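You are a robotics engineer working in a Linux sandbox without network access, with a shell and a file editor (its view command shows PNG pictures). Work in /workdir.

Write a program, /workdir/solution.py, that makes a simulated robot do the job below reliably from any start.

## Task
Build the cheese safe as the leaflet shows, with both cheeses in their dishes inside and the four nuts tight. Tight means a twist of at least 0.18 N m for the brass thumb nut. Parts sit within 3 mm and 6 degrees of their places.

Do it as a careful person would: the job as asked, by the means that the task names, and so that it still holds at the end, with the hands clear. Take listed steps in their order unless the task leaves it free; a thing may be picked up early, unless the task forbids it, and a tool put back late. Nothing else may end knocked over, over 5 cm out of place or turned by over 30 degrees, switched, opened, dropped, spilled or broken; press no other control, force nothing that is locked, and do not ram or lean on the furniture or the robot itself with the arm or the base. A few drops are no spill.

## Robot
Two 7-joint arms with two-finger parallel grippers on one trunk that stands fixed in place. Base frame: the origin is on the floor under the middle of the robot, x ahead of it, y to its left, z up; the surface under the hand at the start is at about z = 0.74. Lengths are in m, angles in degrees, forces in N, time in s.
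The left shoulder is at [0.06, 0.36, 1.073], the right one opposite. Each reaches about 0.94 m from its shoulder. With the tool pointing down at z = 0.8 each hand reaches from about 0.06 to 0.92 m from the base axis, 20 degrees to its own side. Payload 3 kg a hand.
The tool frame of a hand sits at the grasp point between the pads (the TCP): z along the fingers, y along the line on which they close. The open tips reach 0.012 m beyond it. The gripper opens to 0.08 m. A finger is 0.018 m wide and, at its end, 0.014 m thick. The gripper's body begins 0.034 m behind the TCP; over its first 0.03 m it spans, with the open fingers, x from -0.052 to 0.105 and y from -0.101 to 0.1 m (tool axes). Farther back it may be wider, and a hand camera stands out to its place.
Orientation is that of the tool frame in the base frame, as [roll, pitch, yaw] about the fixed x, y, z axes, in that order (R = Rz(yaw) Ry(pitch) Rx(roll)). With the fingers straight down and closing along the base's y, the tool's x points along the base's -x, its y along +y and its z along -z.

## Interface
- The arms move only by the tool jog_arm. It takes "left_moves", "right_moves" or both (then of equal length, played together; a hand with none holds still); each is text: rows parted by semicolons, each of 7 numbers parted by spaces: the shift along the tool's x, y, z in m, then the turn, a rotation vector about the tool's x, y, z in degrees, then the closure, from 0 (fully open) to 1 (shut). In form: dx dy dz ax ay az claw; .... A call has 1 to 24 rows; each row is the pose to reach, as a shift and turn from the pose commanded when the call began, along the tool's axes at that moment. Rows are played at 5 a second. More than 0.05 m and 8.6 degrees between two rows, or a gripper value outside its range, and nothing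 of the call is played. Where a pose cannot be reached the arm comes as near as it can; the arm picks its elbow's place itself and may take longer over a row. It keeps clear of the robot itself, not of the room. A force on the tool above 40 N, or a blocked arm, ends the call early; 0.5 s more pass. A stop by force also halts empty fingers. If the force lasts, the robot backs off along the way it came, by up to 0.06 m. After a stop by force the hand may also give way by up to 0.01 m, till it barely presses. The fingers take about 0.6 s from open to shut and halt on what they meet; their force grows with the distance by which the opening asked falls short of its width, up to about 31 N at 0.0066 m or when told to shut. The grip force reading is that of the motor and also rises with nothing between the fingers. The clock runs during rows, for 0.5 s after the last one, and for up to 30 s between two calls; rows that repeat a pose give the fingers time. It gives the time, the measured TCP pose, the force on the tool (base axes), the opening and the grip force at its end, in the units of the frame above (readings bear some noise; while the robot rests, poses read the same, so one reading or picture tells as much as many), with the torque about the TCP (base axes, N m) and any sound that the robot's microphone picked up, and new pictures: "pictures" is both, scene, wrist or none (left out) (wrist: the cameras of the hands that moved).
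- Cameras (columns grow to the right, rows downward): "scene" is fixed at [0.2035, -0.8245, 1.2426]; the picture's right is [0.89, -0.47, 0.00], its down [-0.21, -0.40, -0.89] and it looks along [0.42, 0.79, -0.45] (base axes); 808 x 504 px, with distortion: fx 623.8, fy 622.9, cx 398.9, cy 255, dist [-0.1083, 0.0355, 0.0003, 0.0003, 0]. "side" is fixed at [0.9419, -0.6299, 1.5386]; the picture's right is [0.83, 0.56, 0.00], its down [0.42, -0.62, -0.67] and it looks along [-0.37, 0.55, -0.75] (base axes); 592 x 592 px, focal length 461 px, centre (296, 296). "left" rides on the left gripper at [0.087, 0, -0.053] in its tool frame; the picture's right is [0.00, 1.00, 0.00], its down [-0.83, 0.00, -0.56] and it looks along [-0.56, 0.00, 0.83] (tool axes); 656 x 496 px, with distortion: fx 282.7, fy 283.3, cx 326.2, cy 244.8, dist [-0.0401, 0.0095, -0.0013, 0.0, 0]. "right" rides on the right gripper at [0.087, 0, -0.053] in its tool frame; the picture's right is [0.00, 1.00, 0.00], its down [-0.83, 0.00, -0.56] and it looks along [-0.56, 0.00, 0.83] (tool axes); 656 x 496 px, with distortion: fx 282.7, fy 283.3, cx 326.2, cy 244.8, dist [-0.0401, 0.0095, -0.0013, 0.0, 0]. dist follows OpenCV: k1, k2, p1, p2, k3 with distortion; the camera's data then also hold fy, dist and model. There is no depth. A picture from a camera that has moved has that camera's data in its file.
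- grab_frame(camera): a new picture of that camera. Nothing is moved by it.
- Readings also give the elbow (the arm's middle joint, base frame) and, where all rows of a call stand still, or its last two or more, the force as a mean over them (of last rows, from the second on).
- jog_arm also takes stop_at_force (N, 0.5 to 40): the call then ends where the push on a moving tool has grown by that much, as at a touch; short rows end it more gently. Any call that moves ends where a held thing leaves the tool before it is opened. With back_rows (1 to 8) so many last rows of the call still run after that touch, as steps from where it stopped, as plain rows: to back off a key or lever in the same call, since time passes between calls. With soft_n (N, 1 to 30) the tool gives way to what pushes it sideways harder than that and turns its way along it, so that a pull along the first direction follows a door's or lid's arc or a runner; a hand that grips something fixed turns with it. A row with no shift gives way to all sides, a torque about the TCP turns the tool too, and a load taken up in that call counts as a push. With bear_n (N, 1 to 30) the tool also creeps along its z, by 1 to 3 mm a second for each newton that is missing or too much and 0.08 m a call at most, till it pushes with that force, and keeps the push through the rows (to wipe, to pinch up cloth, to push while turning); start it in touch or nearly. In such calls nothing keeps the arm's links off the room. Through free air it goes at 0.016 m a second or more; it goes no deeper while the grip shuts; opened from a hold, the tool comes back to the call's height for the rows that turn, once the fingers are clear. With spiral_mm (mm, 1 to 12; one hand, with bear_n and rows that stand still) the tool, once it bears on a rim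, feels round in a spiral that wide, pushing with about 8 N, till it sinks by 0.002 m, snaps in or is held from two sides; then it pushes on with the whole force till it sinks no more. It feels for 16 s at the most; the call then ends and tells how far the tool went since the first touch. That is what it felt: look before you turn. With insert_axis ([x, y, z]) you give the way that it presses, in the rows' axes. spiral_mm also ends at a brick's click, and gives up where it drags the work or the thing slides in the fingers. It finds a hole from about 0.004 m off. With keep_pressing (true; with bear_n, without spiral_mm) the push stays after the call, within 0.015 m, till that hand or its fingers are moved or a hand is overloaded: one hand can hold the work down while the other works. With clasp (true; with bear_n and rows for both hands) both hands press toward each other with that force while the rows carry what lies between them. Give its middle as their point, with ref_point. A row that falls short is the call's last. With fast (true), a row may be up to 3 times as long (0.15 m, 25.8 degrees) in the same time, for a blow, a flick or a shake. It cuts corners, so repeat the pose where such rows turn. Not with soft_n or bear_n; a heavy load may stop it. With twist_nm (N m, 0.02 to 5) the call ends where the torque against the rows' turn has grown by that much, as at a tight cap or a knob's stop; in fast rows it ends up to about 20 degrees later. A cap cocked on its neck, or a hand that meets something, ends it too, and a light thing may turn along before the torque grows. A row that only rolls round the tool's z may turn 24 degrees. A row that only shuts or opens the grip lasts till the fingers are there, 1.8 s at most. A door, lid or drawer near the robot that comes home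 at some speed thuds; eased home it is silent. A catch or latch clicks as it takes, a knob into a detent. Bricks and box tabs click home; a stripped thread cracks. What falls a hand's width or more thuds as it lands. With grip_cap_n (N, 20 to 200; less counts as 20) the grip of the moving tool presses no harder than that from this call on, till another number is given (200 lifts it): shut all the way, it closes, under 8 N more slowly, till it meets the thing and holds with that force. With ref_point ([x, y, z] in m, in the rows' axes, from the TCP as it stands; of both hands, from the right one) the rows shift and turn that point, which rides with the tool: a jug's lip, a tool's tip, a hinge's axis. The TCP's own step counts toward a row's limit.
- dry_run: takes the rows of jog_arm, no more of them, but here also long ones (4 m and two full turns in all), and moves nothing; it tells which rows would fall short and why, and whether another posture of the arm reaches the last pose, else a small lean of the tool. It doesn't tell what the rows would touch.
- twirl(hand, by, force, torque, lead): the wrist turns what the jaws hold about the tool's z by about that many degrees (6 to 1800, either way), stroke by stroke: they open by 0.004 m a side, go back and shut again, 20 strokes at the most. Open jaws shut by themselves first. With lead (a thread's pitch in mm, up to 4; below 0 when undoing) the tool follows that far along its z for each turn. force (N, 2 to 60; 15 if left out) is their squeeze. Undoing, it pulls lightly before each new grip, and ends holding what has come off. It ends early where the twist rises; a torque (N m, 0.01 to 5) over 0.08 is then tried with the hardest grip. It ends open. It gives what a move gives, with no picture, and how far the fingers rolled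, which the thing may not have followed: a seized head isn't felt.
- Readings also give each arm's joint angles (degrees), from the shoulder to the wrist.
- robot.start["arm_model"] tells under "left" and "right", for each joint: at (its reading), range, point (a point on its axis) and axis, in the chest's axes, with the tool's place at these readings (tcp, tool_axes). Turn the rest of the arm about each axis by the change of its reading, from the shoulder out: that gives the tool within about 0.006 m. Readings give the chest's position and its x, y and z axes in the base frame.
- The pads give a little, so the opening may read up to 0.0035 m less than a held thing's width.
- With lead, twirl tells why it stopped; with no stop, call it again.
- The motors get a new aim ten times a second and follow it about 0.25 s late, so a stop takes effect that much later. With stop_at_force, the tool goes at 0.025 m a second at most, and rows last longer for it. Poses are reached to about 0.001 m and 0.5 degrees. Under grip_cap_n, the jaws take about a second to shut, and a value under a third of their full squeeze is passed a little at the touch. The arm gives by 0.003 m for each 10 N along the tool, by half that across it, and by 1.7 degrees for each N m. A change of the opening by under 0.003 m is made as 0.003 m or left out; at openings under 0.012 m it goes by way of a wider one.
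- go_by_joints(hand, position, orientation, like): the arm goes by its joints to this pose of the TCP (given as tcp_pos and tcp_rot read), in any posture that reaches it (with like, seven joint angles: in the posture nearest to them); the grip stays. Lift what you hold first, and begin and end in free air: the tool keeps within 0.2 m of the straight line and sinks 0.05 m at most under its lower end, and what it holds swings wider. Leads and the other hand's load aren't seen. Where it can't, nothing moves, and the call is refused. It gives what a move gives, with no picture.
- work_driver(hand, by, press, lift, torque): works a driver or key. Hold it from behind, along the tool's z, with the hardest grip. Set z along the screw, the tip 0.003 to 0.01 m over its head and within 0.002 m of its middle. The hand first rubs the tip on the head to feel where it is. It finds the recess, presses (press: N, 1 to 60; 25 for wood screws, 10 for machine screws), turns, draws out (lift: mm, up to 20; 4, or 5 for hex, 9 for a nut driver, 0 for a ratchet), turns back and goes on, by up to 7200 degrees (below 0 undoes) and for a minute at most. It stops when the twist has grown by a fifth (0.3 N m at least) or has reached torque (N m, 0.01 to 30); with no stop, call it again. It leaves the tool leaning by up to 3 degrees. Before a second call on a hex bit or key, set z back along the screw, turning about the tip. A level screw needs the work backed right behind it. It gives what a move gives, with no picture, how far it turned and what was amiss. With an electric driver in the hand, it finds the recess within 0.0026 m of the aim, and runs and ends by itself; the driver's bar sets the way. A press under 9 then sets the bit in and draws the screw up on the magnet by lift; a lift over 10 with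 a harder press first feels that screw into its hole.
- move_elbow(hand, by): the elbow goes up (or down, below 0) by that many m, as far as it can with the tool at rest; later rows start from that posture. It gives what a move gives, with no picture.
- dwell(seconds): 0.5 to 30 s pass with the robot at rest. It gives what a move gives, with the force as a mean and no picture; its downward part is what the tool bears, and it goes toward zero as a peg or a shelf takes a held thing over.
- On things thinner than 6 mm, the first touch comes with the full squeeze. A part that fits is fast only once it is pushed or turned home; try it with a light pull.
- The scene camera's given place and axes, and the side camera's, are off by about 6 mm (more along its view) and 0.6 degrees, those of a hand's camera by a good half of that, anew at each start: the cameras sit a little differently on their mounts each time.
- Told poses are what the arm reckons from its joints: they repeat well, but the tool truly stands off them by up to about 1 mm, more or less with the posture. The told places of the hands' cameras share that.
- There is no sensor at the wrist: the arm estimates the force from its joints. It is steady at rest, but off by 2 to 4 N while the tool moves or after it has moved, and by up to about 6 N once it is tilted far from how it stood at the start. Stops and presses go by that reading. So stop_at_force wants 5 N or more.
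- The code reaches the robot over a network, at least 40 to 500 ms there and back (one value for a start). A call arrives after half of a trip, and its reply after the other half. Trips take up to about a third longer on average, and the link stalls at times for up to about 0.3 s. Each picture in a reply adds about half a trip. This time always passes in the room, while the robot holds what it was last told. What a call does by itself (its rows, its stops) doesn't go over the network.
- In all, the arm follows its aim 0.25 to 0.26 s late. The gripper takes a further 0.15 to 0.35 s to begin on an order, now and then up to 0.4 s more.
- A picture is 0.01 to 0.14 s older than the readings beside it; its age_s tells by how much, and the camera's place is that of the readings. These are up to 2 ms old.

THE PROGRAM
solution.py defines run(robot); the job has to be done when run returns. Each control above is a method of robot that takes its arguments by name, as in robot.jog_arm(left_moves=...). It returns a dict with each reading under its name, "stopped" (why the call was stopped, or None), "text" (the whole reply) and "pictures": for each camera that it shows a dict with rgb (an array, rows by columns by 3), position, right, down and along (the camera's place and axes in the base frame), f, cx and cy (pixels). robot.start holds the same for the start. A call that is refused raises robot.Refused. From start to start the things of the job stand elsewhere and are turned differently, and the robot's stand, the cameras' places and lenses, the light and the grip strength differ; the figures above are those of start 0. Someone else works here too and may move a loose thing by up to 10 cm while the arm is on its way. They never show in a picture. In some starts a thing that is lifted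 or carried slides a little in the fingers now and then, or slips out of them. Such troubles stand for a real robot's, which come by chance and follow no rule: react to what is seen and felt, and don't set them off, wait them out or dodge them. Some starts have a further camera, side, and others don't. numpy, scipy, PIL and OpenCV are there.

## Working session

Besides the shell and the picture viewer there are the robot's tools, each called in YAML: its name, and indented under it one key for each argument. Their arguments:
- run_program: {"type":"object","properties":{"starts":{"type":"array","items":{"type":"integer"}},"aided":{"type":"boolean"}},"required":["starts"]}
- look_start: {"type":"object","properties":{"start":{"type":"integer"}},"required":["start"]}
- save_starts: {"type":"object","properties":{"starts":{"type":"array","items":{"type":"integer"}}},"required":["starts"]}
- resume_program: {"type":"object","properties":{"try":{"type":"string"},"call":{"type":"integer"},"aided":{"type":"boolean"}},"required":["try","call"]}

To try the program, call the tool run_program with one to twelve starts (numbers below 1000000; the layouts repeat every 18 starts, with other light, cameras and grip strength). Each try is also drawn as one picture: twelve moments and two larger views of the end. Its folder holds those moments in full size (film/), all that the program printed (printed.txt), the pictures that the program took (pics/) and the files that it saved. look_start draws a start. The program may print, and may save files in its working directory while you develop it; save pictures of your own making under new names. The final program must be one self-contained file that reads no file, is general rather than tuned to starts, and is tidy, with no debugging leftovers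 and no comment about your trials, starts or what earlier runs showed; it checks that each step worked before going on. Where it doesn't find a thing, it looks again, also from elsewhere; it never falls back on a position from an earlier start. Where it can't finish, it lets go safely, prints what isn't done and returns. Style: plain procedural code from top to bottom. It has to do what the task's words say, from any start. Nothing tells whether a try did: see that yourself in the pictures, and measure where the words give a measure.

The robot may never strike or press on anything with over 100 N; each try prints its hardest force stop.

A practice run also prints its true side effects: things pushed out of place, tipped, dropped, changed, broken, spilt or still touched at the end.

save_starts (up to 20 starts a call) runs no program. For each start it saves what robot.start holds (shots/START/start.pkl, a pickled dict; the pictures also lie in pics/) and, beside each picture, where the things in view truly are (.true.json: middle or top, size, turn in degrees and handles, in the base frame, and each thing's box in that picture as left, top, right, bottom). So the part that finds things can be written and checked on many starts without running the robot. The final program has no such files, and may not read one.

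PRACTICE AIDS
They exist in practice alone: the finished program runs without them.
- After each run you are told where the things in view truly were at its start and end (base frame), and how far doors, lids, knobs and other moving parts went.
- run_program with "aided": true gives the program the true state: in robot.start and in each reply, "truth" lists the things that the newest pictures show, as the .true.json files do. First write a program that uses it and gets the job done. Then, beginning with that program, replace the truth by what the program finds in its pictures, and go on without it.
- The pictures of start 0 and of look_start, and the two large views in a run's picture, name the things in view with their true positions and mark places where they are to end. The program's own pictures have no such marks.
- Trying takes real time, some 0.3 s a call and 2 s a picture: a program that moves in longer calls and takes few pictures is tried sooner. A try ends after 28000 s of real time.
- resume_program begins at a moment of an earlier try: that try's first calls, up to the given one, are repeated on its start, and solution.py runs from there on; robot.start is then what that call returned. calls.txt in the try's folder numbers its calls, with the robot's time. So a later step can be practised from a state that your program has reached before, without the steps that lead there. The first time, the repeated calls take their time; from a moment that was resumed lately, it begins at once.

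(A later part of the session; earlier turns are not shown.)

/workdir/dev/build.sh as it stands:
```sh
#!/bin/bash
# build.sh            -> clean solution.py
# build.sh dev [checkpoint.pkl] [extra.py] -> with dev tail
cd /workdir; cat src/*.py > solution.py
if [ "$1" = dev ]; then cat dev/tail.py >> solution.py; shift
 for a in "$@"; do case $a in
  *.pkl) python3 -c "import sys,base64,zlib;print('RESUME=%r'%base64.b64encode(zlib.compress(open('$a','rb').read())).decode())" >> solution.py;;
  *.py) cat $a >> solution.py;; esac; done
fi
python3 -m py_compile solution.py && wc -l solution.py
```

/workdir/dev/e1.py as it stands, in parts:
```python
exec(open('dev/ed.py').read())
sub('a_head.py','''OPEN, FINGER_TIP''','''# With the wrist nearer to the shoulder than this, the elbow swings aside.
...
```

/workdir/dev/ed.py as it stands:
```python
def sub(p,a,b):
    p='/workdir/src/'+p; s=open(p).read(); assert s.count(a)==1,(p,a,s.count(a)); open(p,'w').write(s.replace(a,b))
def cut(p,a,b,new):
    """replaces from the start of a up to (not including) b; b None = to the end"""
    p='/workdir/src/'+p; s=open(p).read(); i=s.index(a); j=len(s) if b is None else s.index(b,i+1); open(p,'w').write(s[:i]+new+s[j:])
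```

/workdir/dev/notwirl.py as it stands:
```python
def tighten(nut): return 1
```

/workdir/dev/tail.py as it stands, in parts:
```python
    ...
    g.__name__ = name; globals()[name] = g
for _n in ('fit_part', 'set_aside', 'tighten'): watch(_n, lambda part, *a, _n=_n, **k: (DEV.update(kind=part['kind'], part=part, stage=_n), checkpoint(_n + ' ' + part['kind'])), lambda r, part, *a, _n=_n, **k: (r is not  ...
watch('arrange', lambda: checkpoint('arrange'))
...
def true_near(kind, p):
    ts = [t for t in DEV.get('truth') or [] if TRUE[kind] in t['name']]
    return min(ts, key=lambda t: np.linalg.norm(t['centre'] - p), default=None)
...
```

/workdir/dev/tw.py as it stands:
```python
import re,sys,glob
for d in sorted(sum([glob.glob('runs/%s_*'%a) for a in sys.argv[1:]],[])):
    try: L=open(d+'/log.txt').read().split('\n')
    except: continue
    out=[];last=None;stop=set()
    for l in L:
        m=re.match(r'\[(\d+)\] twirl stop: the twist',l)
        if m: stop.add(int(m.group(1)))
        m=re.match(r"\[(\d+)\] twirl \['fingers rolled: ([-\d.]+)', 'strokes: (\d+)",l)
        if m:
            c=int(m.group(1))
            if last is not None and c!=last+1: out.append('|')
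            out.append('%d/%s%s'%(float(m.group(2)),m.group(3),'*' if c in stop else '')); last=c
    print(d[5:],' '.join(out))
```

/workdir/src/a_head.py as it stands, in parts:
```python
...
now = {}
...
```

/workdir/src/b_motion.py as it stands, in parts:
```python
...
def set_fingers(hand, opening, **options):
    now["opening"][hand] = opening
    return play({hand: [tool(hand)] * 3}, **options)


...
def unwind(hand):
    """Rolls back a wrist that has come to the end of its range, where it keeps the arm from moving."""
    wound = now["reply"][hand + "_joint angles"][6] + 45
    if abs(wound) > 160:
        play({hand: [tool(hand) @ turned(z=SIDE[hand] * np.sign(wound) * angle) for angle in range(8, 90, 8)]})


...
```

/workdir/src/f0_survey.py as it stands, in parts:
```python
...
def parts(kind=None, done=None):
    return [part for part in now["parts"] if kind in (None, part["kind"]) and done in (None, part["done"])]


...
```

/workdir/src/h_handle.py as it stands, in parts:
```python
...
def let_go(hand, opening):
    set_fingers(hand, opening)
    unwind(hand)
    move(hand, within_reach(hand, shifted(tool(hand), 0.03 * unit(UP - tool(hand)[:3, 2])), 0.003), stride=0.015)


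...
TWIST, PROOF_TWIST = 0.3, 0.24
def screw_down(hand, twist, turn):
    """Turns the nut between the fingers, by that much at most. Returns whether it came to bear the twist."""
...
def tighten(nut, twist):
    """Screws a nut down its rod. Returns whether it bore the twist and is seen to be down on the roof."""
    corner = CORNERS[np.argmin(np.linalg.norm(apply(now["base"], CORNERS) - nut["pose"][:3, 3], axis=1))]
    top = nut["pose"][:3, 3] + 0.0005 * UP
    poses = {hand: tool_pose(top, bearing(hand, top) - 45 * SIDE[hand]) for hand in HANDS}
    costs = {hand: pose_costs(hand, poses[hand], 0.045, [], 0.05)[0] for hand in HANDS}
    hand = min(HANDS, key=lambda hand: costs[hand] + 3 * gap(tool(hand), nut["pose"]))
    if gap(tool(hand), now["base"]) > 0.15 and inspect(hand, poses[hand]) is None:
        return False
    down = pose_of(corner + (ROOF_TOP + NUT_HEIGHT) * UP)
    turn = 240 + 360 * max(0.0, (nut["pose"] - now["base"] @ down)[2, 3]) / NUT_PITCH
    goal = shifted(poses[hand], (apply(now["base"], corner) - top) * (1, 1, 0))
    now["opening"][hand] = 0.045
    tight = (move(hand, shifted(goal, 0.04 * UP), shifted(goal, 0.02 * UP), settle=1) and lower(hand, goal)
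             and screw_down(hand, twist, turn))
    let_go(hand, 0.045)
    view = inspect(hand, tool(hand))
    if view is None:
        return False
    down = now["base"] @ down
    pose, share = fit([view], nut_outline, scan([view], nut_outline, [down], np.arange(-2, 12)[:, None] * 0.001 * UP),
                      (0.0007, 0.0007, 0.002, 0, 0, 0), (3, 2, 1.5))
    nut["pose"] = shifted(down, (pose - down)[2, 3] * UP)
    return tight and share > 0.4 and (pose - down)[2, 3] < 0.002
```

```bash
cd /workdir && cat > /tmp/e.py <<'EOF'
exec(open('dev/ed.py').read())
sub('h_handle.py','''    set_fingers(hand, opening)
    unwind(hand)
''','''    set_fingers(hand, opening)
''')
sub('h_handle.py','''             and screw_down(hand, twist, turn))
''','''             and screw_down(hand, twist, turn))
    unwind(hand)
''')
EOF
python3 /tmp/e.py; echo 'def tighten(nut, twist): return True' > dev/notwirl.py; sed -i "s/(r is not None if _n == 'tighten' else r)/r/" dev/tail.py
cat > dev/t_tight.py <<'EOF'
def resumed(robot):
    for k in range(2):
      for nut in parts('nut'):
        ok = tighten(nut, PROOF_TWIST); t = true_near('nut', nut['pose'][:3, 3]); b = true_near('roof', now['base'][:3, 3])
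        print(ok, t['yaw'], b and b['yaw'], nut['pose'][2, 3].round(4))
EOF
dev/build.sh dev runs/037_start611/cp453.pkl dev/t_tight.py; grep -n "CHECKPOINT tighten" runs/035_start607/log.txt runs/037_start610/log.txt | cut -c1-90; grep -n "CHECKPOINT" runs/037_start609/log.txt | cut -c1-90 | tr '\n' ';'
```

```text
2203 solution.py
runs/035_start607/log.txt:143:[274] CHECKPOINT tighten nut t=544
runs/035_start607/log.txt:163:[298] CHECKPOINT tighten nut t=737
runs/035_start607/log.txt:183:[323] CHECKPOINT tighten nut t=937
runs/035_start607/log.txt:209:[354] CHECKPOINT tighten nut t=1144
runs/035_start607/log.txt:218:[363] CHECKPOINT tighten nut t=1313
runs/035_start607/log.txt:225:[370] CHECKPOINT tighten nut t=1355
runs/035_start607/log.txt:232:[377] CHECKPOINT tighten nut t=1398
runs/035_start607/log.txt:239:[384] CHECKPOINT tighten nut t=1440
runs/035_start607/log.txt:246:[391] CHECKPOINT tighten nut t=1522
runs/035_start607/log.txt:253:[398] CHECKPOINT tighten nut t=1548
runs/035_start607/log.txt:259:[405] CHECKPOINT tighten nut t=1569
runs/035_start607/log.txt:266:[412] CHECKPOINT tighten nut t=1650
runs/035_start607/log.txt:272:[419] CHECKPOINT tighten nut t=1672
runs/037_start610/log.txt:147:[270] CHECKPOINT tighten nut t=668
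runs/037_start610/log.txt:166:[294] CHECKPOINT tighten nut t=868
runs/037_start610/log.txt:185:[318] CHECKPOINT tighten nut t=1070
runs/037_start610/log.txt:205:[342] CHECKPOINT tighten nut t=1272
runs/037_start610/log.txt:213:[351] CHECKPOINT tighten nut t=1444
runs/037_start610/log.txt:219:[358] CHECKPOINT tighten nut t=1466
runs/037_start610/log.txt:225:[365] CHECKPOINT tighten nut t=1489
runs/037_start610/log.txt:231:[372] CHECKPOINT tighten nut t=1515
runs/037_start610/log.txt:237:[379] CHECKPOINT tighten nut t=1564
runs/037_start610/log.txt:244:[387] CHECKPOINT tighten nut t=1705
3:[26] CHECKPOINT arrange t=44;4:[26] CHECKPOINT set_aside nut t=44;7:[26] CHECKPOINT fit_part cheese t=44;16:[43] CHECKPOINT fit_part cheese t=107;27:[61] CHECKPOINT fit_part post t=140;37:[80] CHECKPOINT fit_part post t=182;48:[98] CHECKPOINT fit_part post t=215;59:[116] CHECKPOINT fit_part post t=248;70:[135] CHECKPOINT fit_part board t=287;79:[152] CHECKPOINT fit_part panel t=321;88:[169] CHECKPOINT fit_part panel t=356;97:[186] CHECKPOINT fit_part panel t=390;106:[203] CHECKPOINT fit_part roof t=424;117:[223] CHECKPOINT fit_part nut t=463;135:[246] CHECKPOINT tighten nut t=502;143:[255] CHECKPOINT fit_part nut t=676;155:[270] CHECKPOINT tighten nut t=702;163:[279] CHECKPOINT fit_part nut t=876;174:[294] CHECKPOINT tighten nut t=903;182:[303] CHECKPOINT fit_part nut t=1078;230:[347] CHECKPOINT find_again t=1173;249:[376] CHECKPOINT tighten nut t=1235;257:[385] CHECKPOINT tighten nut t=1408;263:[392] CHECKPOINT tighten nut t=1429;269:[399] CHECKPOINT tighten nut t=1451;275:[406] CHECKPOINT tighten nut t=1474;
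```

resume_program:
  try: "037_start611"
  call: 453
  aided: true

```text
start 611: the program ran to its end; ended at 1741 s after 56 calls; force stops 0; side effects: none; picture: runs/040_start611/film.png
truly, at the start (base frame, m): cheese safe base middle [0.665, -0.078, 0.813], turned -88.0 degrees; corner post middle [0.567, 0.288, 0.802], turned -95.0 degrees; corner post middle [0.562, 0.23, 0.802], turned -95.0 degrees; corner post middle [0.557, 0.172, 0.802], turned -5.0 degrees; corner post middle [0.551, 0.114, 0.802], turned 85.0 degrees; gauze panel middle [0.699, 0.247, 0.798], turned -113.0 degrees; gauze panel middle [0.743, 0.229, 0.798], turned -113.0 degrees; gauze panel middle [0.787, 0.21, 0.798], turned -113.0 degrees; back board middle [0.832, 0.192, 0.798], turned -113.0 degrees; small cured cheese middle [0.495, -0.155, 0.759], turned 133.0 degrees; small cured cheese middle [0.665, -0.532, 0.759], turned -129.0 degrees; cheese safe roof middle [0.719, -0.331, 0.758], turned -96.0 degrees; brass thumb nut middle [0.444, -0.4, 0.748], turned 66.0 degrees; brass thumb nut middle [0.536, -0.609, 0.748], turned -48.0 degrees; brass thumb nut middle [0.468, -0.245, 0.748], turned -9.0 degrees; brass thumb nut middle [0.812, 0.049, 0.748], turned -37.0 degrees
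truly, at the end (base frame, m): cheese safe base middle [0.565, -0.041, 0.813], turned -87.0 degrees; corner post middle [0.652, -0.118, 0.812], turned 93.0 degrees; corner post middle [0.488, -0.127, 0.812], turned 3.0 degrees; corner post middle [0.478, 0.037, 0.812], turned -86.0 degrees; corner post middle [0.643, 0.045, 0.812], turned -177.0 degrees; gauze panel middle [0.57, -0.122, 0.814], turned -177.0 degrees; gauze panel middle [0.561, 0.041, 0.814], turned 3.0 degrees; gauze panel middle [0.484, -0.045, 0.814], turned -87.0 degrees; back board middle [0.647, -0.036, 0.814], turned -87.0 degrees; small cured cheese middle [0.564, -0.008, 0.783], turned -166.0 degrees; small cured cheese middle [0.567, -0.073, 0.783], turned -155.0 degrees; cheese safe roof middle [0.566, -0.041, 0.88], turned -87.0 degrees; brass thumb nut middle [0.488, -0.127, 0.88], turned 85.0 degrees; brass thumb nut middle [0.643, 0.046, 0.88], turned -8.0 degrees; brass thumb nut middle [0.652, -0.118, 0.88], turned -6.0 degrees; brass thumb nut middle [0.479, 0.037, 0.88], turned -23.0 degrees
True 86.0 -87.0 0.8878
True -6.0 -87.0 0.8873
True -23.0 -87.0 0.8872
True -9.0 -87.0 0.8875
True 84.0 -87.0 0.8882
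True -6.0 -87.0 0.8876
True -23.0 -87.0 0.8872
True -8.0 -87.0 0.8873

END t=1740 calls 509 views 8 cpu 1
```

```bash
cd /workdir && python3 dev/tw.py 040; sed -n '182,250p' runs/037_start609/log.txt | cut -c1-210; grep -E "^(30[3-9]|31[0-9]|32[0-9]|33[0-9]|34[0-6])\b" runs/037_start609/track.txt | cut -c1-170
```

```text
040_start611 2/2* | 2/2* | 183/5* | 18/2* | 11/2* | 1/2* | 0/2* | 18/2*
[303] CHECKPOINT fit_part nut t=1078
[303]   plan nut left 345 28 (0, 5) 6.2 tool tilt 28 -> 28 target [433.9  88.1 894.7] lean 0
[306] STRAIGHTEN left [ 44. -48. -41. 144. -30.  78.  20.] [ -7. -35.   1. 146.   0.  69.  -7.]
[308]    fit standing/<lambda> share 0.82 d [0.4 0.4 0. ] rot [0. 0. 0.] at [861.3  53.1 756. ]
[310] EVENT ['the left forearm leant on something, up to 17 N']
[310] jog_arm ['the left forearm leant on something, up to 17 N']
[311] EVENT ['the left forearm leant on something, up to 24 N']
[311] jog_arm ['the left forearm leant on something, up to 24 N']
[312] EVENT ['the left forearm leant on something, up to 8 N']
[312] jog_arm ['the left forearm leant on something, up to 8 N']
[315]    fit <genexpr>/<lambda> share 0.36 d [ 0.5  0.5 -0.4] rot [-0.   0.9  0. ] at [ 529.2  127.7 1001.3]
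[315]    fit <genexpr>/<lambda> share 0.46 d [-0.3 -0.1  0.4] rot [ 0.  -1.1 -0. ] at [ 527.1  121.3 1007.5]
[315]    fit find_safe/roof_outline share 0.75 d [-1.  -0.2 -0.9] rot [0.  0.  0.3] at [492.5 -11.9 871.1]
[315]    fit find_safe/tips_outline share 0.72 d [0.3 0.3 0. ] rot [0. 0. 0.] at [492.5 -12.  739.1]
[317] jog_arm stop: stopped in row 2 (left hand): the force on the tool changed by as much {}
[317] EVENT   insert nut False [ 0.5  0.1 17.4] [-2.6  0.   1.6]
[321]    fit <genexpr>/<lambda> share 0.40 d [-1.3  0.3 -0.1] rot [-0.   1.1  0. ] at [ 527.9  133.  1000.3]
[321]    fit <genexpr>/<lambda> share 0.47 d [ 0.5  0.  -0.7] rot [0.  2.1 0. ] at [ 527.8  133.8 1004. ]
[321]    fit find_safe/roof_outline share 0.75 d [-1.4 -0.3 -1.1] rot [0. 0. 0.] at [492.4 -11.3 870.9]
[321]    fit find_safe/tips_outline share 0.48 d [ 0.1 -0.   0. ] rot [ 0.  0. -0.] at [492.5 -11.3 738.9]
[323] jog_arm stop: stopped in row 2 (left hand): the force on the tool changed by as much {}
[324] EVENT jog_arm STOPPED stopped in row 2 (left hand): it sank and bears again, or is held from two sides; the commanded pose is now the measured one
[324] jog_arm ['the left tool went since the first touch: [-0.001, -0.0034, -0.0087]']
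[325] jog_arm stop: stopped in row 2 (left hand): the force on the tool changed by as much {}
[326] EVENT jog_arm STOPPED stopped in row 2 (left hand): it sank and bears again, or is held from two sides; the commanded pose is now the measured one
[326] jog_arm ['the left tool went since the first touch: [-0.0017, 0.0003, 0.0]']
[327] jog_arm stop: stopped in row 3 (left hand): the force on the tool changed by as much {}
[328] EVENT jog_arm STOPPED stopped in row 2 (left hand): it sank and bears again, or is held from two sides; the commanded pose is now the measured one
[328] jog_arm ['the left tool went since the first touch: [-0.0018, 0.0005, -0.0001]']
[328] EVENT   insert nut False [-4.1 -3.1  9.3] [-0.7 -1.9  2. ]
[332]    fit <genexpr>/<lambda> share 0.44 d [-1.  -0.3 -0.7] rot [0.  1.2 0. ] at [ 530.7  142.2 1000.9]
[332]    fit <genexpr>/<lambda> share 0.48 d [-0.5 -0.1  0.2] rot [ 0.  -0.5  0. ] at [ 529.8  137.8 1006. ]
[332]    fit find_safe/roof_outline share 0.73 d [-0.9  0.1 -0.8] rot [0.  0.  0.2] at [490.1  -7.1 871.2]
[332]    fit find_safe/tips_outline share 0.48 d [0.1 0.1 0. ] rot [ 0.  0. -0.] at [490.1  -7.  739.2]
[334] jog_arm stop: stopped in row 2 (left hand): the force on the tool changed by as much {}
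[335] EVENT jog_arm STOPPED stopped in row 2 (left hand): it sank and bears again, or is held from two sides; the commanded pose is now the measured one
[335] jog_arm ['the left tool went since the first touch: [-0.0019, -0.0031, -0.0091]']
[336] jog_arm stop: stopped in row 2 (left hand): the force on the tool changed by as much {}
[337] EVENT jog_arm STOPPED stopped in row 2 (left hand): the force on the tool passed its limit at 46 N (the readings are from after the stop); the commanded pose is now the mea
[337] jog_arm ['the left tool went since the first touch: [-0.0095, 0.0038, -0.0003]']
[338] jog_arm stop: stopped in row 2 (left hand): the force on the tool changed by as much {}
[338] EVENT   insert nut False [-12.   -0.7  10.3] [-16.    4.8  13.4]
[340] set_down nut
[342]    fit <genexpr>/<lambda> share 0.28 d [ 0.3 -0.1 -0. ] rot [ 0.  -0.2  0. ] at [859.6  52.4 804.5]
[342]    fit <genexpr>/<lambda> share 0.41 d [-0.6 -0.3  0.3] rot [-0.   1.9 -0. ] at [858.8  52.3 792. ]
[345] jog_arm stop: stopped in row 11 (left hand): the force on the tool changed by as muc {}
[347]   set_down False [-8.3  2.  39.6]
[347] EVENT find_again nut [861.5  52.4 766.8]
[347] CHECKPOINT find_again t=1173
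[350] move_elbow ['left hand out of reach, approached as far as the arm can: row 1']
[354] STRAIGHTEN left [-142.  -55.  136.   44.   35.   90.  -57.] [ 19.  48.   1.  46.  -1.  86. -46.]
[359]   best_fit 1.07
[359] EVENT   -> True [855.6  53.3 748.1] lean 3 []
[359]   plan nut left 345 21 (0, 3) 5.5 tool tilt 21 -> 21 target [427.7  90.7 894.2] lean 0
[360] jog_arm ['left hand out of reach, approached as far as the arm can: row 5 (row 5: the arm is stretched; short by 0.005 m and 8.0 degrees)']
[360]   plan nut left 345 28 (0, 5) 8.2 tool tilt 28 -> 28 target [427.7  90.7 894.2] lean 0
[361] jog_arm ['left hand out of reach, approached as far as the arm can: row 4 (row 4: the arm is stretched; short by 0.007 m and 6.0 degrees)']
[361]   plan nut left 165 -21 (0, 4) 11.8 tool tilt 21 -> 21 target [427.7  90.7 894.2] lean 0
[363]    fit standing/<lambda> share 0.75 d [-0.2 -0.   0. ] rot [0. 0. 0.] at [856.5  53.7 756.1]
[370]    fit <genexpr>/<lambda> share 0.83 d [-1.3  0.1  0.7] rot [-0.   0.2 -0. ] at [478.5 -63.  999.3]
[370]    fit <genexpr>/<lambda> share 0.72 d [ 0.8  0.  -0.6] rot [0.  1.4 0. ] at [478.3 -63.6 998.3]
[370]    fit find_safe/roof_outline share 0.83 d [ 3.2  0.  -1.2] rot [0.  0.  1.2] at [482.7   4.  870.8]
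[370]    fit find_safe/tips_outline share 0.36 d [-0.2 -0.   0. ] rot [0. 0. 0.] at [482.7   4.  738.8]
[372]   insert nut True [ 0.1 -0.4 -0.8] [ 1.  -0.9 -0.7]
[376]    fit find_safe/roof_outline share 0.85 d [-0.1 -0.5 -0.8] rot [0. 0. 0.] at [482.2   3.8 871.2]
[376]    fit find_safe/tips_outline share 0.00 d [0. 0. 0.] rot [0. 0. 0.] at [482.2   3.8 739.2]
[376]    fit sits/nut_outline share 0.88 d [ 0.2 -0.3 -0.3] rot [0. 0. 0.] at [416.3  99.1 893.9]
[376] CHECKPOINT tighten nut t=1235
[379] twirl ['fingers rolled: 1040.0', 'strokes: 7']
304 move r t=1082.4 p [ 420.5 -440.4 1110. ] rot [ 179.7    0.1 -180. ] w 79.7 F [1.1 0.  0.3] elbow [ -40 -323 1382] q [-17 -34   4 145   3  68 -15]
305 move l t=1083.7 p [ 420.6  402.  1111.3] rot [179.9   0.  179.8] w 50.9 F [ 1.4 -0.5  1. ] elbow [ -41  532 1331] q [ 44 -48 -41 144 -30  78  20]
306 go_over l t=1086.0 p [ 420.9  402.  1111.4] rot [179.6   0.  179.8] w 50.9 F [-0.2 -1.1 -0.1] elbow [ -52  344 1379] q [ -7 -35   1 146   0  69  -7]
307 move l t=1090.8 p [859.9  52.1 808.6] rot [-179.8   28.1  165.2] w 50.9 F [-0.7 -0.4  0.2] elbow [ 368  257 1110] q [ 17  69   7  57 -18  27  17]
309 move l t=1093.2 p [860.9  53.1 781.6] rot [-179.8   28.1  165.2] w 50.9 F [-1.4  0.1  0.2] elbow [ 369  255 1086] q [ 17  73   7  53 -17  26  16]
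310 lower l t=1094.9 p [864.1  54.2 763.2] rot [-179.8   28.1  165. ] w 50.9 F [-0.5  0.2  0.3] elbow [ 369  254 1062] q [ 17  77   7  48 -17  27  15]
311 set_fingers l t=1096.8 p [864.3  54.  765.4] rot [179.7  28.2 164.7] w 24.7 F [ 2.5  3.5 11.1] elbow [ 369  254 1063] q [ 17  77   7  48 -17  27  15]
312 move l t=1098.1 p [858.2  52.3 779.7] rot [-179.7   27.6  165. ] w 24.7 F [-0.1 -0.8  1.3] elbow [ 369  255 1088] q [ 17  73   7  54 -17  26  16]
313 move l t=1099.1 p [862.1  53.1 806.1] rot [179.9  28.2 164.8] w 24.7 F [-0.7  1.1 -0.5] elbow [ 368  256 1105] q [ 17  70   7  56 -17  27  16]
314 move l t=1103.6 p [ 528.6  127.2 1001.2] rot [-179.7   28.1   76.5] w 24.5 F [-0.5  1.2 -1.9] elbow [ 146  344 1388] q [ -56    3   75  131   34   51 -106]
316 move l t=1106.1 p [432.   87.1 915.5] rot [180.   28.7  76.4] w 24.7 F [-3.2 -0.3  2. ] elbow [ 100  264 1383] q [ -60  -11   91  145   62   44 -122]
317 lower l t=1107.2 p [432.   86.7 912.4] rot [180.   28.7  76.3] w 24.5 F [-2.6  0.   1.6] elbow [ 103  264 1382] q [ -63  -11   94  145   63   44 -122]
318 still_holding l t=1108.5 p [432.1  86.8 912.4] rot [180.   28.7  76.4] w 24.5 F [-2.9 -0.1  1.6] elbow [ 103  264 1382] q [ -63  -11   94  145   63   44 -122]
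319 move l t=1109.8 p [431.5  86.7 939.5] rot [180.   28.7  76.4] w 24.5 F [-0.6 -0.2  2. ] elbow [  75  256 1382] q [ -48  -15   78  145   62   50 -120]
320 move l t=1112.1 p [527.9 134.2 999.6] rot [179.8  29.2  76.2] w 24.5 F [-1.6 -0.1 -0.3] elbow [ 143  343 1388] q [ -63    2   81  132   36   51 -109]
322 move l t=1114.5 p [431.   88.3 915.1] rot [179.9  29.9  76.1] w 24.5 F [-0.3  0.  -2. ] elbow [  99  260 1382] q [ -61  -12   91  145   65   46 -124]
323 lower l t=1115.7 p [431.5  88.1 912.6] rot [180.   30.1  76.3] w 24.5 F [-1.  -0.6  0. ] elbow [ 103  262 1382] q [ -63  -12   94  145   65   45 -124]
324 bring_down l t=1121.1 p [430.8  84.9 903.7] rot [180.   30.3  76.3] w 24.5 F [-0.2 -2.5  0.6] elbow [ 106  253 1378] q [ -69  -13  100  145   67   46 -126]
325 lower l t=1122.2 p [430.8  84.9 903.7] rot [180.   30.3  76.3] w 24.5 F [ 0.4 -2.6  0.5] elbow [ 106  253 1378] q [ -69  -13  100  145   67   46 -126]
326 bring_down l t=1126.6 p [429.1  85.2 903.9] rot [179.6  30.4  76.1] w 24.2 F [ 3.1 -2.8 -0.4] elbow [ 106  257 1379] q [ -68  -12   99  145   67   45 -126]
327 lower l t=1127.8 p [429.2  85.  903.8] rot [179.9  30.1  76.2] w 24.2 F [ 1.  -1.2  0.5] elbow [ 105  255 1379] q [ -68  -12   99  145   67   45 -126]
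328 bring_down l t=1132.7 p [427.4  85.3 903.5] rot [179.3  30.3  76.2] w 24.2 F [-0.7 -1.9  2. ] elbow [ 106  261 1381] q [ -67  -11   98  146   67   43 -126]
329 still_holding l t=1134.1 p [427.4  85.3 903.5] rot [179.3  30.3  76.2] w 24.2 F [-0.2 -1.1  1.4] elbow [ 106  261 1381] q [ -67  -11   98  146   67   43 -126]
330 move l t=1136.3 p [427.9  86.2 938.1] rot [179.3  30.3  76.2] w 24.2 F [-1.9 -1.2 -0.6] elbow [  72  255 1382] q [ -47  -16   77  146   66   50 -123]
331 move l t=1137.9 p [531.1 142.7 999.8] rot [179.9  30.1  76.4] w 24.2 F [-1.3  0.3 -2.3] elbow [ 146  350 1388] q [ -63    3   81  131   35   52 -109]
333 move l t=1140.3 p [426.6  92.4 914.1] rot [180.   31.2  77.4] w 24.2 F [-1.9  0.3  0.3] elbow [  97  264 1383] q [ -58  -12   88  146   66   46 -125]
334 lower l t=1141.4 p [427.3  90.9 912.9] rot [-179.9   31.3   77.5] w 24.2 F [-1.7 -1.1  0. ] elbow [ 100  267 1383] q [ -59  -11   89  146   66   45 -125]
335 bring_down l t=1147.9 p [425.6  87.7 903.7] rot [179.8  31.3  77.4] w 24.2 F [ 1.  -0.2  1.1] elbow [ 108  267 1382] q [ -66  -10   97  146   67   43 -126]
336 lower l t=1149.0 p [425.6  87.8 903.7] rot [179.8  31.4  77.4] w 24.2 F [ 0.6 -1.   1.3] elbow [ 109  268 1383] q [ -66  -10   97  146   67   43 -126]
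337 bring_down l t=1155.8 p [416.2  91.5 903.4] rot [-179.5   30.1   77.7] w 24.2 F [-7.4 11.7  7.2] elbow [ 118  300 1389] q [ -55   -4   87  148   60   38 -121]
338 lower l t=1156.9 p [415.3  91.1 903.6] rot [-179.6   30.9   77.5] w 24.0 F [-16.    4.8  13.4] elbow [ 121  304 1389] q [ -54   -3   86  149   61   37 -122]
339 still_holding l t=1158.2 p [415.7  91.1 903.6] rot [-179.5   31.    77.6] w 24.0 F [-16.1   5.5  12.1] elbow [ 123  306 1389] q [ -55   -2   87  149   60   37 -122]
340 move l t=1159.6 p [416.5  91.5 937.5] rot [-179.6   31.1   77.6] w 24.0 F [-0.4 -0.4 -0.9] elbow [  63  257 1383] q [ -42  -17   72  148   66   51 -123]
341 move l t=1164.1 p [859.9  52.4 804.7] rot [179.9  31.1 165.1] w 24.0 F [-0.7  0.5  0.4] elbow [ 316  158 1056] q [-129  -85  122   55   77   37  -20]
343 move l t=1165.5 p [861.  53. 785.] rot [179.9  31.1 165.1] w 24.0 F [-0.2  0.1 -0.5] elbow [ 320  165 1042] q [-131  -88  123   52   77   36  -19]
344 still_holding l t=1166.9 p [861.   53.1 785.1] rot [179.9  31.1 165.1] w 24.0 F [-0.2  0.2 -0.5] elbow [ 320  165 1042] q [-131  -88  123   52   77   36  -19]
345 lower l t=1169.7 p [860.7  52.2 766.1] rot [179.9  31.1 164.6] w 24.0 F [-1.4  1.3  1. ] elbow [ 324  172 1028] q [-132  -90  123   49   77   36  -18]
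346 set_fingers l t=1171.4 p [860.7  52.2 766.1] rot [179.9  31.1 164.6] w 51.1 F [-1.6  1.2  1.1] elbow [ 324  172 1028] q [-132  -90  123   49   77   36  -18]
```

```bash
cd /workdir && cat src/g_plan.py
```

```text
# ---------------------------------------------------------------- choosing how to hold a part

# For each kind: how far under its top the TCP goes, the turn after which the part looks the same, and how far it
# has to go straight up to come free.
GRIP_DEPTH = {"cheese": 0.014, "post": 0.005, "panel": 0.008, "board": 0.008, "roof": -0.017, "nut": 0.001}
SYMMETRY = {"cheese": 15, "post": 360, "panel": 180, "board": 180, "roof": 180, "nut": 15}
LIFT = {"cheese": 0.05, "post": 0.13, "panel": 0.11, "board": 0.11, "roof": 0.05, "nut": 0.05}
FLAT, ROUND = ("panel", "board"), ("cheese", "nut")
TILTS = (0, 12, -12, 21, -21, 28, -28, 35, -35, 42, -42)
# A part that has fallen over is held at a steeper tilt, round one of these points: x, and depth under its top.
STEEP_TILTS = [sign * tilt for sign in (1, -1) for tilt in (45, 55, 65, 78, 90, 102, 115, 125, 135, 145, 155, 165, 180)]
PIVOTS = {"cheese": [(0, 0.019)], "post": [(0, 0.012), (0, 0.05), (0, 0.088)], "nut": [(0, 0.004), (0, 0.012)],
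          "panel": [(0.06, 0.014), (-0.06, 0.014)], "board": [(0.06, 0.014), (-0.06, 0.014)], "roof": []}
# The slots of the rack have this much play.
LEANS = (0, 3, -3, 6, -6, 9, -9)
AWKWARD, HOPELESS = 3, 20


@functools.cache
def grips(kind):
    """The ways to hold a part, each with the tool's pose in the part's frame and the width between the pads."""
    if kind in ROUND:
        widths = {yaw: 2 * HALVES[kind][0] for yaw in range(0, 360, 15)}
    elif kind == "post":
        widths = {yaw: 2 * POST_HALF for yaw in range(0, 360, 90)}
    elif kind == "roof":
        widths = {0: HANDLE_THICK, 180: HANDLE_THICK, 90: 2 * HANDLE_HALF, 270: 2 * HANDLE_HALF}
    else:
        widths = {0: PANEL_THICK, 180: PANEL_THICK}
    holds = [(tool_pose((offset, 0, 0.002 * (tilt != 0) - GRIP_DEPTH[kind]), 0, tilt), tilt, 30 * abs(offset))
             for tilt, offset in itertools.product(TILTS, (0, -0.03, -0.055) if kind in FLAT else (0,))]
    for tilt, (x, depth) in itertools.product(STEEP_TILTS, PIVOTS[kind]):
        back = 0.004 * abs(np.sin(np.radians(2 * tilt))) + (0.003 if kind == "nut" else 0.005)
        pose = tool_pose((x, 0, -depth), 0, tilt) @ pose_of((0, 0, -back))
        palm = hand_balls(0.0)[6:]
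        if (box_distance(body(kind, np.eye(4))[0], apply(pose, palm[:, :3])) > palm[:, 3] + 0.003).all():
            holds.append((pose, tilt, 1.0))
    ways = [{"pose": turned(z=yaw) @ pose, "yaw": yaw, "tilt": tilt, "key": (yaw % SYMMETRY[kind], index),
             "width": widths[yaw], "opening": min(OPEN, widths[yaw] + (0.016 if kind == "post" else 0.025)),
             "cost": cost + 1.0 * (widths[yaw] > 0.06), "shallow": False}
            for yaw in widths for index, (pose, tilt, cost) in enumerate(holds)]
    return ways + pinches() if kind == "panel" else ways


def tip_on(pose, normal):
    """The tool's pose, drawn back along the normal till its shut fingers just touch the plane through its TCP."""
    return shifted(pose, normal * (np.abs(normal @ pose[:3, :3]) @ (FINGER_HALF, 0, FINGER_TIP)))


def pinches():
    """Ways to hold a gauze panel that lies flat: by a side bar of its frame, with one fingertip on the gauze."""
    ways = []
    for yaw, end, tilt in itertools.product((0, 180), (1, -1), (45, -45, 60, -60, 75, -75, 90, -90)):
        face = np.array([0, -np.sign(tilt), 0])
        pose = tool_pose((end * (PANEL_HALF - FRAME_BAR / 2), GAUZE_HALF * face[1], -0.03), 90, tilt)
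        ways.append({"pose": turned(z=yaw) @ tip_on(pose, face), "yaw": yaw, "tilt": tilt, "key": ("bar", end, tilt),
                     "width": FRAME_BAR, "opening": FRAME_BAR + 0.008, "cost": 5.0, "shallow": True})
    return ways


def pose_costs(hand, poses, openings, solids, lift):
    """How awkward each pose is; infinite where the arm can't be there and lift from there, or would touch something."""
    other_arm = box(pose_of(rest_pose(OTHER[hand])[:3, 3]), (-0.4, -0.125, -0.15), (0.08, 0.125, 0.4))
    poses = np.reshape(poses, (-1, 4, 4))
    clear = clearances(hand, poses, openings, solids + [other_arm])
    _, forearm, spare = forearm_at(hand, poses)
    spare = np.minimum(spare, spare_reach(hand, shifted(poses, lift * UP)))
    tilt, axis = tilt_of(poses), poses[:, :3, 2]
    unfolded = np.linalg.norm((poses[:, :3, 3] - WRIST_TO_TCP * axis - now["shoulder"][hand])[:, :2], axis=1)
    spare = np.minimum(spare, unfolded - WRIST_OFFSET - FOLDED + 0.005)
    turn = np.abs(wrist_turn(hand, poses)) + 0.3 * np.maximum(0, tilt - 20)
    across = np.maximum(0, -poses[:, 1, 3] * SIDE[hand])
    level = unit(np.cross(UP, forearm))
    bend = (dot(np.cross(forearm, axis), level) - 0.25 * np.abs(dot(axis, level)))[:, 0]
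    costs = ((np.clip(1 - clear / 0.025, 0, 1) ** 2).sum(1) + (turn / 120) ** 4 + np.clip(1 - spare / 0.03, 0, 1) ** 2
             + 4 * across + 20 * np.maximum(0, dot(forearm, axis)[:, 0] - 0.92) + 0.5 * (tilt > 10) + tilt / 20)
    possible = (clear.min(1) > 0.002) & (spare > 0.005) & (turn < 150) & (across < 0.25) & (bend > 0.05)
    return np.where(possible, costs, np.inf)


def grips_at(hand, kind, ways, poses, solids):
    """Which of these grips the hand can use on a part at any of the poses: cost, the pose's index, grip."""
    tools = np.reshape(poses, (-1, 1, 4, 4)) @ np.reshape([grip["pose"] for grip in ways], (-1, 4, 4))
    places, picks = np.nonzero((tilt_of(tools) < 62) & (np.abs(tools[..., 2, 1]) < 0.75))
    costs = pose_costs(hand, tools[places, picks], [ways[pick]["opening"] for pick in picks], solids, LIFT[kind])
    return [(cost + ways[pick]["cost"], place, ways[pick])
            for cost, place, pick in zip(costs, places, picks) if np.isfinite(cost)]


def cheapest(options):
    """The best of these for each distinct way to hold the part."""
    return {option[2]["key"]: option for option in sorted(options, key=lambda option: -option[0])}


def upright_grips(kind):
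    return [grip for grip in grips(kind) if grip["tilt"] in TILTS]


def plan_for(part, targets, ways):
    """The best hand and one of these grips to carry the part to one of the targets, or None.

    A grip or a hand that has been tried again and again counts as worse, and in the end the grip is given up.
    """
    kind, solids, plans = part["kind"], obstacles(part), []
    leaning = [part["pose"] @ turned(x=lean) for lean in (LEANS if kind in FLAT else (0,))]
    for hand in HANDS:
        tried = [key for who, key in now["tried"] if who == hand]
        picks = cheapest((cost + (LEANS[index] / 3) ** 2, index, grip)
                         for cost, index, grip in grips_at(hand, kind, ways, leaning, solids)
                         if tried.count(grip["key"]) < 5)
        puts = cheapest(grips_at(hand, kind, [grip for grip in ways if grip["key"] in picks], targets, solids))
        for key, (put_cost, target, alike) in puts.items():
            pick_cost, lean, grip = picks[key]
            cost = pick_cost + put_cost + 3 * max(0, tried.count(key) - 1) + max(0, len(tried) - 2)
            plans.append({"cost": cost, "hand": hand, "grip": grip, "held": inverse(grip["pose"]),
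                          "pick": turned(x=LEANS[lean]) @ grip["pose"],
                          "target": targets[target] @ turned(z=alike["yaw"] - grip["yaw"])})
    return min(plans, key=lambda plan: plan["cost"], default=None)


def seats(kind):
    """Where the parts of a kind belong, in the base's frame."""
    quarters = [turned(z=90 * quarter) for quarter in range(4)]
    if kind == "cheese":
        return [pose_of((sign * DISH_RADIUS, 0, DISH_FLOOR + CHEESE_HEIGHT)) for sign in (1, -1)]
    if kind == "post":
        return [turn @ pose_of((-ROD_OFFSET, -ROD_OFFSET, PLATE_TOP + POST_LENGTH)) for turn in quarters]
    if kind == "roof":
        return [pose_of((0, 0, ROOF_TOP))]
    if kind == "nut":
        return [pose_of(corner + (ROOF_TOP + NUT_HEIGHT + NUT_THREAD) * UP) for corner in CORNERS]
    sides = quarters[::2] if kind == "board" else quarters
    return [turn @ pose_of((0, ROD_OFFSET, SILL_TOP + PANEL_HEIGHT)) for turn in sides]


def free_seats(kind):
    taken = [part["pose"] for part in parts(done=True) if HALVES[part["kind"]] == HALVES[kind]]
    return [now["base"] @ seat for seat in seats(kind) if all(gap(now["base"] @ seat, pose) > 0.02 for pose in taken)]


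# ---------------------------------------------------------------- choosing places on the table

def footprint(half):
    """Points that cover a square."""
    steps = np.linspace(-half, half, 2 * int(half / 0.02) + 3)
    return np.array([(x, y, 0) for x, y in itertools.product(steps, steps)])


def swept(shift):
    """The boxes that the base fills as it slides by this much."""
    shares = np.linspace(0, 1, int(np.linalg.norm(shift) / 0.02) + 2)
    return [body("safe", shifted(now["base"], share * shift))[0] for share in shares]


def in_the_way(shift):
    """The parts on the table that the base would brush as it slides by this much."""
    path, brushed = swept(shift), []
    for part in parts("cheese", False) + parts("roof", False) + parts("nut", False):
        points = apply(part["pose"], footprint(HALVES[part["kind"]][0]))
        if floor_distance(path, points).min() < min(0.008, floor_distance(path[:1], points).min() - 0.001):
            brushed.append(part)
    return brushed


def ways_to_take(part):
    """The costs of taking the part once the racks are empty, with the middles and radii of the arm's balls."""
    kind, costs, middles = part["kind"], [], []
    for hand in HANDS:
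        options = grips_at(hand, kind, upright_grips(kind), [part["pose"]], now["fixtures"])
        tools = np.reshape([part["pose"] @ grip["pose"] for _, _, grip in options], (-1, 4, 4))
        balls, radii = arm_balls(hand, tools, [grip["opening"] for _, _, grip in options])
        costs, middles = costs + [cost for cost, _, _ in options], middles + [balls]
    return np.array(costs), np.vstack(middles), radii


def trouble_beside(base, ways):
    """The least cost among these ways that the finished safe leaves open."""
    costs, middles, radii = ways
    clear = (box_distance(body("safe", base)[0], middles) - radii).min(1)
    return costs[clear > 0.008].min(initial=HOPELESS)


def best_shift():
    """How to slide the base so that both hands reach its rods and the parts around it, at the least trouble."""
    plate = apply(now["base"], footprint(PLATE_HALF))
    least = min(0.015, floor_distance(now["fixtures"], plate).min() - 0.001)
    late = [(part, ways_to_take(part)) for part in parts("roof", False) + parts("nut", False)]
    best_cost, best = np.inf, np.zeros(3)
    for shift in 0.02 * np.array(list(itertools.product(range(-15, 6), range(-15, 16), [0]))):
        base = shifted(now["base"], shift)
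        rods = apply(base, CORNERS)
        spans = np.array([np.linalg.norm((rods - now["shoulder"][hand])[:, :2], axis=1) for hand in HANDS])
        room = min([0.14] + [box_distance(solid, rods + 0.2 * UP).min() for solid in now["fixtures"]])
        cost = (8 * np.linalg.norm(shift) + 1.5 * shift.any() + 100 * max(0.0, spans.max() - 0.765)
                + 100 * max(0.0, 0.36 - spans.min()) + 200 * (0.14 - room))
        path = plate + np.linspace(0, 1, 16)[:, None, None] * shift
        if cost > best_cost or shift.any() and (floor_distance(now["fixtures"], path).min() < least
                                                or margin_at(path[-1]).min() < 0.03):
            continue
        brushed = in_the_way(shift)
        cost += sum(10 if part["kind"] == "roof" else 2 for part in brushed)
        cost += sum(0.5 if any(part is other for other in brushed) else 0.5 * trouble_beside(base, ways)
                    for part, ways in late)
        if cost < best_cost:
            best_cost, best = cost, shift
    return best


def spots_for(part, keep_clear=()):
    """Places all over the table, how awkward each would be for the part, and how much room it would have to spare."""
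    grid = grid_over(WORKSPACE)[::10, ::10].reshape(-1, 3)
    solids = obstacles(part) + body("safe", now["base"]) + list(keep_clear)
    tall = [(frame, half) for frame, half in solids if frame[2, 3] + np.abs(frame[2, :3]) @ half > TABLE + 0.05]
    spans = np.min([np.linalg.norm((grid - now["shoulder"][hand])[:, :2], axis=1) for hand in HANDS], 0)
    lacks = (np.abs(spans - 0.54) - 0.16, 0.13 - floor_distance(tall, grid), 0.1 - margin_at(grid))
    costs = np.linalg.norm((grid - part["pose"][:3, 3])[:, :2], axis=1) + 5 * np.maximum(0, lacks).sum(0)
    room = np.minimum(floor_distance(solids, grid) - 0.035 * (part["kind"] not in FLAT), margin_at(grid) - 0.02)
    return grid, costs, room - size_of(part["kind"])


def free_spots(part, keep_clear=()):
    """Some places on the table, near the part, from which it will be easy to take."""
    grid, costs, room = spots_for(part, keep_clear)
    costs[room < 0] = np.inf
    spots = []
    while len(spots) < 5 and np.isfinite(costs.min()):
        spots.append(grid[np.argmin(costs)])
        costs[np.linalg.norm(grid - spots[-1], axis=1) < 0.06] = np.inf
    return spots


def laid(kind, spot, turn):
    """The pose of a part that is turned so and touches the table, with its middle over the spot."""
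    x, y, z = np.abs(turn[2, :3] * (*HALVES[kind], HEIGHTS[kind] / 2))
    return pose_of(spot + (z + (np.hypot(x, y) if kind in ROUND else x + y)) * UP) @ turn @ inverse(middle_of(kind))


def raising_costs(part, poses):
    """How awkward it would be to stand the part up from each of these lying poses."""
    kind, solids, costs = part["kind"], obstacles(part), np.full(len(poses), np.inf)
    for hand in HANDS:
        puts = cheapest(grips_at(hand, kind, grips(kind), resting_poses(part, 0), solids))
        ways = [grip for grip in grips(kind) if grip["key"] in puts]
        for cost, index, grip in grips_at(hand, kind, ways, poses, solids):
            costs[index] = min(costs[index], cost + puts[grip["key"]][0])
    return costs


def resting_poses(part, slant, keep_clear=()):
    """Poses in which to leave the part on a free spot, its axis at the slant. A round part may tip the last bit."""
    kind = part["kind"]
    places = [(spot, turned(z=yaw_of(part["pose"]) + yaw) @ turned(y=slant))
              for spot in free_spots(part, keep_clear) for yaw in range(0, 360, 30)]
    if slant == 90 and places:
        costs = raising_costs(part, [laid(kind, spot, turn) for spot, turn in places])
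        places = [place for place, cost in zip(places, costs) if cost < costs.min() + 1.5]
    shorts = (0, 18) if kind in ROUND and lean_of(part["pose"]) > slant + 45 else (0,)
    rolls = range(0, 360, 90) if kind == "post" and slant == 90 else (0,)
    return [laid(kind, spot, turn @ turned(y=short) @ turned(z=roll))
            for (spot, turn), short, roll in itertools.product(places, shorts, rolls)]


def presses(part):
    """Poses of the tool with its shut fingers on top of the part, and how far each is from the part's middle."""
    kind, middle = part["kind"], part["pose"] @ middle_of(part["kind"])
    points = apply(middle, np.vstack([np.zeros(3), np.eye(3), -np.eye(3)]) * 0.6 * (*HALVES[kind], HEIGHTS[kind] / 2))
    tops = [point + (1 - first_hit(point + UP, point[None], body(kind, part["pose"]), 0)[0]) * UP for point in points]
    poses = [tip_on(tool_pose(top, yaw, tilt), UP) for top in tops for yaw in range(0, 360, 30) for tilt in TILTS]
    return np.array(poses), np.array([gap(pose, middle) for pose in poses])


def plan_to_drag(part):
    """A hand, its pose on top of the part, and a straight slide that leaves the part with more room. Or None."""
    middle, solids, (poses, offsets) = part["pose"] @ middle_of(part["kind"]), obstacles(part), presses(part)
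    rim = apply(middle, wire(part["kind"], 25)[:, :3])
    grid, costs, room = spots_for(part)
    shifts = (grid - middle[:3, 3]) * (1, 1, 0)
    lengths = np.linalg.norm(shifts, axis=1)
    order = np.argsort(costs + 5 * np.maximum(0, -room))
    for shift in shifts[order[(lengths[order] > 0.025) & (lengths[order] < 0.16)]]:
        path = rim + np.linspace(0, 1, 30)[:, None, None] * shift
        clear = np.array([box_distance(solid, path).min(1) for solid in solids])
        if (clear < np.minimum(0.002, clear[:, :1] - 0.002)).any() or margin_at(middle[:3, 3] + shift) < 0.05:
            continue
        costs = np.array([sum(pose_costs(hand, shifted(poses, share * shift), 0.0, solids, 0.05)
                              for share in np.linspace(0, 1, 4)) + 300 * offsets for hand in HANDS])
        if np.isfinite(costs.min()):
            hand, index = np.unravel_index(np.argmin(costs), costs.shape)
            return HANDS[hand], poses[index], shift
    return None
```

```bash
cd /workdir && cat dev/z3.py | head -30; cat dev/off.py | head -40; grep -n "def body" -A22 src/*.py | cut -c1-170; grep -n "def obstacles" -A8 src/*.py | cut -c1-170
```

```text
exec(open('/workdir/dev/off.py').read())
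ims=[]
for f in sys.argv[1:]:
    s,n=f.split(':'); g=[x for x in sorted(glob.glob('runs/%s/v*.pkl'%s)) if int(x[-7:-4])<=int(n)][-3:]
    for x in g:
        v=lv(x); ims.append(cv2.resize((255*(np.clip(v['rgb'][:,:,::-1],0,255)/255.)**0.75).astype(np.uint8),None,fx=.9,fy=.9,interpolation=cv2.INTER_AREA))
sheet(ims,3)
import sys,glob,pickle,numpy as np,cv2,time
np.set_printoptions(precision=4,suppress=True,linewidth=170)
for f in sorted(glob.glob('/workdir/src/*.py')): exec(compile(open(f).read(),f,'exec'),globals())
def load(f):
    d=pickle.load(open(f,'rb'))
    for v in d['views']+d['cal']['left']+d['cal']['right']: v['rgb']=v['rgb'].astype(np.float32)
    now['mount']=dict(d['mount']); now['shoulder']=d['shoulder']; return d
def tr(truth,name): return [t for t in truth if name in t['name']]
def draw(view,shape,pose,solids=(),scale=2,im=None,reach=1.5):
    if im is None: im=cv2.resize((255*(np.clip(view['rgb'][:,:,::-1],0,255)/255.)**0.75).astype(np.uint8),None,fx=scale,fy=scale,interpolation=cv2.INTER_CUBIC)
    eye=eye_of(view); pts,pix,nn,ok=match_edges(view,eye,shape,pose,reach,solids); uv=project(view,eye,apply(pose,pts))[0]
    for a,b,o in zip(uv,pix,ok):
        cv2.circle(im,tuple(np.round((a+.5)*scale-.5).astype(int)),1,(0,255,0) if o and np.linalg.norm(a-b)<.8 else (0,0,255),-1)
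    return im
def calib(d):
    t=tr(d['truth'],'base')[0]; b=pose_of((*t['centre'][:2],TABLE),t['yaw'])
    for h in HANDS:
        m0=now['mount'][h].copy()
        p,q=fit(d['cal'][h],base_outline,b,(.01,.01,0,0,0,3),(12,8,5,3,2,1.5),calibrate=True)
        d['cal_'+h]=(p,q,(now['mount'][h]-m0)[:3,3]*1e3)
    return p
def lv(f):
    """loads a logged view and the state that went with it"""
    v=pickle.load(open(f,'rb')); v['rgb']=v['rgb'].astype(np.float32); now.update(v['now']); L=v['locals']
    if 'part' in L:
        same=[p for p in now['parts'] if np.allclose(p['pose'],L['part']['pose'])]
        if same: L['part']=same[0]
    return v
def sheet(ims,nc,f='/workdir/dev/v.png'):
    H=max(i.shape[0] for i in ims); W=max(i.shape[1] for i in ims)
    ims=[cv2.copyMakeBorder(i,0,H-i.shape[0],0,W-i.shape[1],0) for i in ims]
    while len(ims)%nc: ims.append(np.zeros_like(ims[0]))
    cv2.imwrite(f,np.vstack([np.hstack(ims[i:i+nc]) for i in range(0,len(ims),nc)]))
def crop(im,v,p,r,scale=2):
    c=((project(v,eye_of(v),np.array(p)[None])[0][0]+.5)*scale).astype(int); r=np.broadcast_to(r,2)*scale
    im=cv2.copyMakeBorder(im,r[1],r[1],r[0],r[0],0); c=np.clip(c,0,[im.shape[1]-2*r[0],im.shape[0]-2*r[1]]); return im[c[1]:c[1]+2*r[1],c[0]:c[0]+2*r[0]]
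src/d_shapes.py:111:def body(kind, pose):
src/d_shapes.py-112-    """The boxes that a part fills."""
src/d_shapes.py-113-    if kind == "base":
src/d_shapes.py-114-        rods = [box(pose @ pose_of(corner), (-ROD_RADIUS, -ROD_RADIUS, 0), (ROD_RADIUS, ROD_RADIUS, ROD_TOP))
src/d_shapes.py-115-                for corner in CORNERS]
src/d_shapes.py-116-        return [box(pose, (-PLATE_HALF, -PLATE_HALF, 0), (PLATE_HALF, PLATE_HALF, PLATE_TOP))] + rods
src/d_shapes.py-117-    if kind == "safe":
src/d_shapes.py-118-        return [box(pose, (-ROOF_HALF, -ROOF_HALF, 0), (ROOF_HALF, ROOF_HALF, ROD_TOP + 0.004))]
src/d_shapes.py-119-    if kind == "leaflet":
src/d_shapes.py-120-        sheet = pose @ turned(x=-LEAFLET_LEAN)
src/d_shapes.py-121-        return [box(sheet, (-LEAFLET_HALF, 0, 0), (LEAFLET_HALF, 0.02, LEAFLET_HEIGHT)),
src/d_shapes.py-122-                box(pose, (-LEAFLET_HALF, 0, 0), (LEAFLET_HALF, 0.21, 0.005)),
src/d_shapes.py-123-                box(pose, (-LEAFLET_HALF, 0.1, 0), (LEAFLET_HALF, 0.21, 0.15))]
src/d_shapes.py-124-    if kind == "stand":
src/d_shapes.py-125-        return [box(pose, (-0.117, -0.027, -HOLDER_FLOOR - POST_LENGTH), (0.117, 0.027, -POST_LENGTH))]
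src/d_shapes.py-126-    if kind == "rack":
src/d_shapes.py-127-        return [box(pose, (-0.092, -0.097, -HOLDER_FLOOR - PANEL_HEIGHT), (0.092, 0.097, 0.018 - PANEL_HEIGHT))]
src/d_shapes.py-128-    x, y = HALVES[kind]
src/d_shapes.py-129-    boxes = [box(pose, (-x, -y, -HEIGHTS[kind]), (x, y, 0))]
src/d_shapes.py-130-    if kind == "roof":
src/d_shapes.py-131-        boxes.append(box(pose, (-HANDLE_HALF, -HANDLE_THICK / 2, 0), (HANDLE_HALF, HANDLE_THICK / 2, HANDLE_HEIGHT)))
src/d_shapes.py-132-    return boxes
src/d_shapes.py-133-
src/f0_survey.py:20:def obstacles(but=None):
src/f0_survey.py-21-    """The boxes of everything on the table but the part given."""
src/f0_survey.py-22-    return now["fixtures"] + body("base", now["base"]) + bodies(part for part in parts() if part is not but)
src/f0_survey.py-23-
src/f0_survey.py-24-
src/f0_survey.py-25-def look_around(index):
src/f0_survey.py-26-    x, y, height, yaw, tilt = LOOKOUTS[index]
src/f0_survey.py-27-    for hand in HANDS:
src/f0_survey.py-28-        if tool(hand)[1, 3] * SIDE[hand] < 0.1:
```

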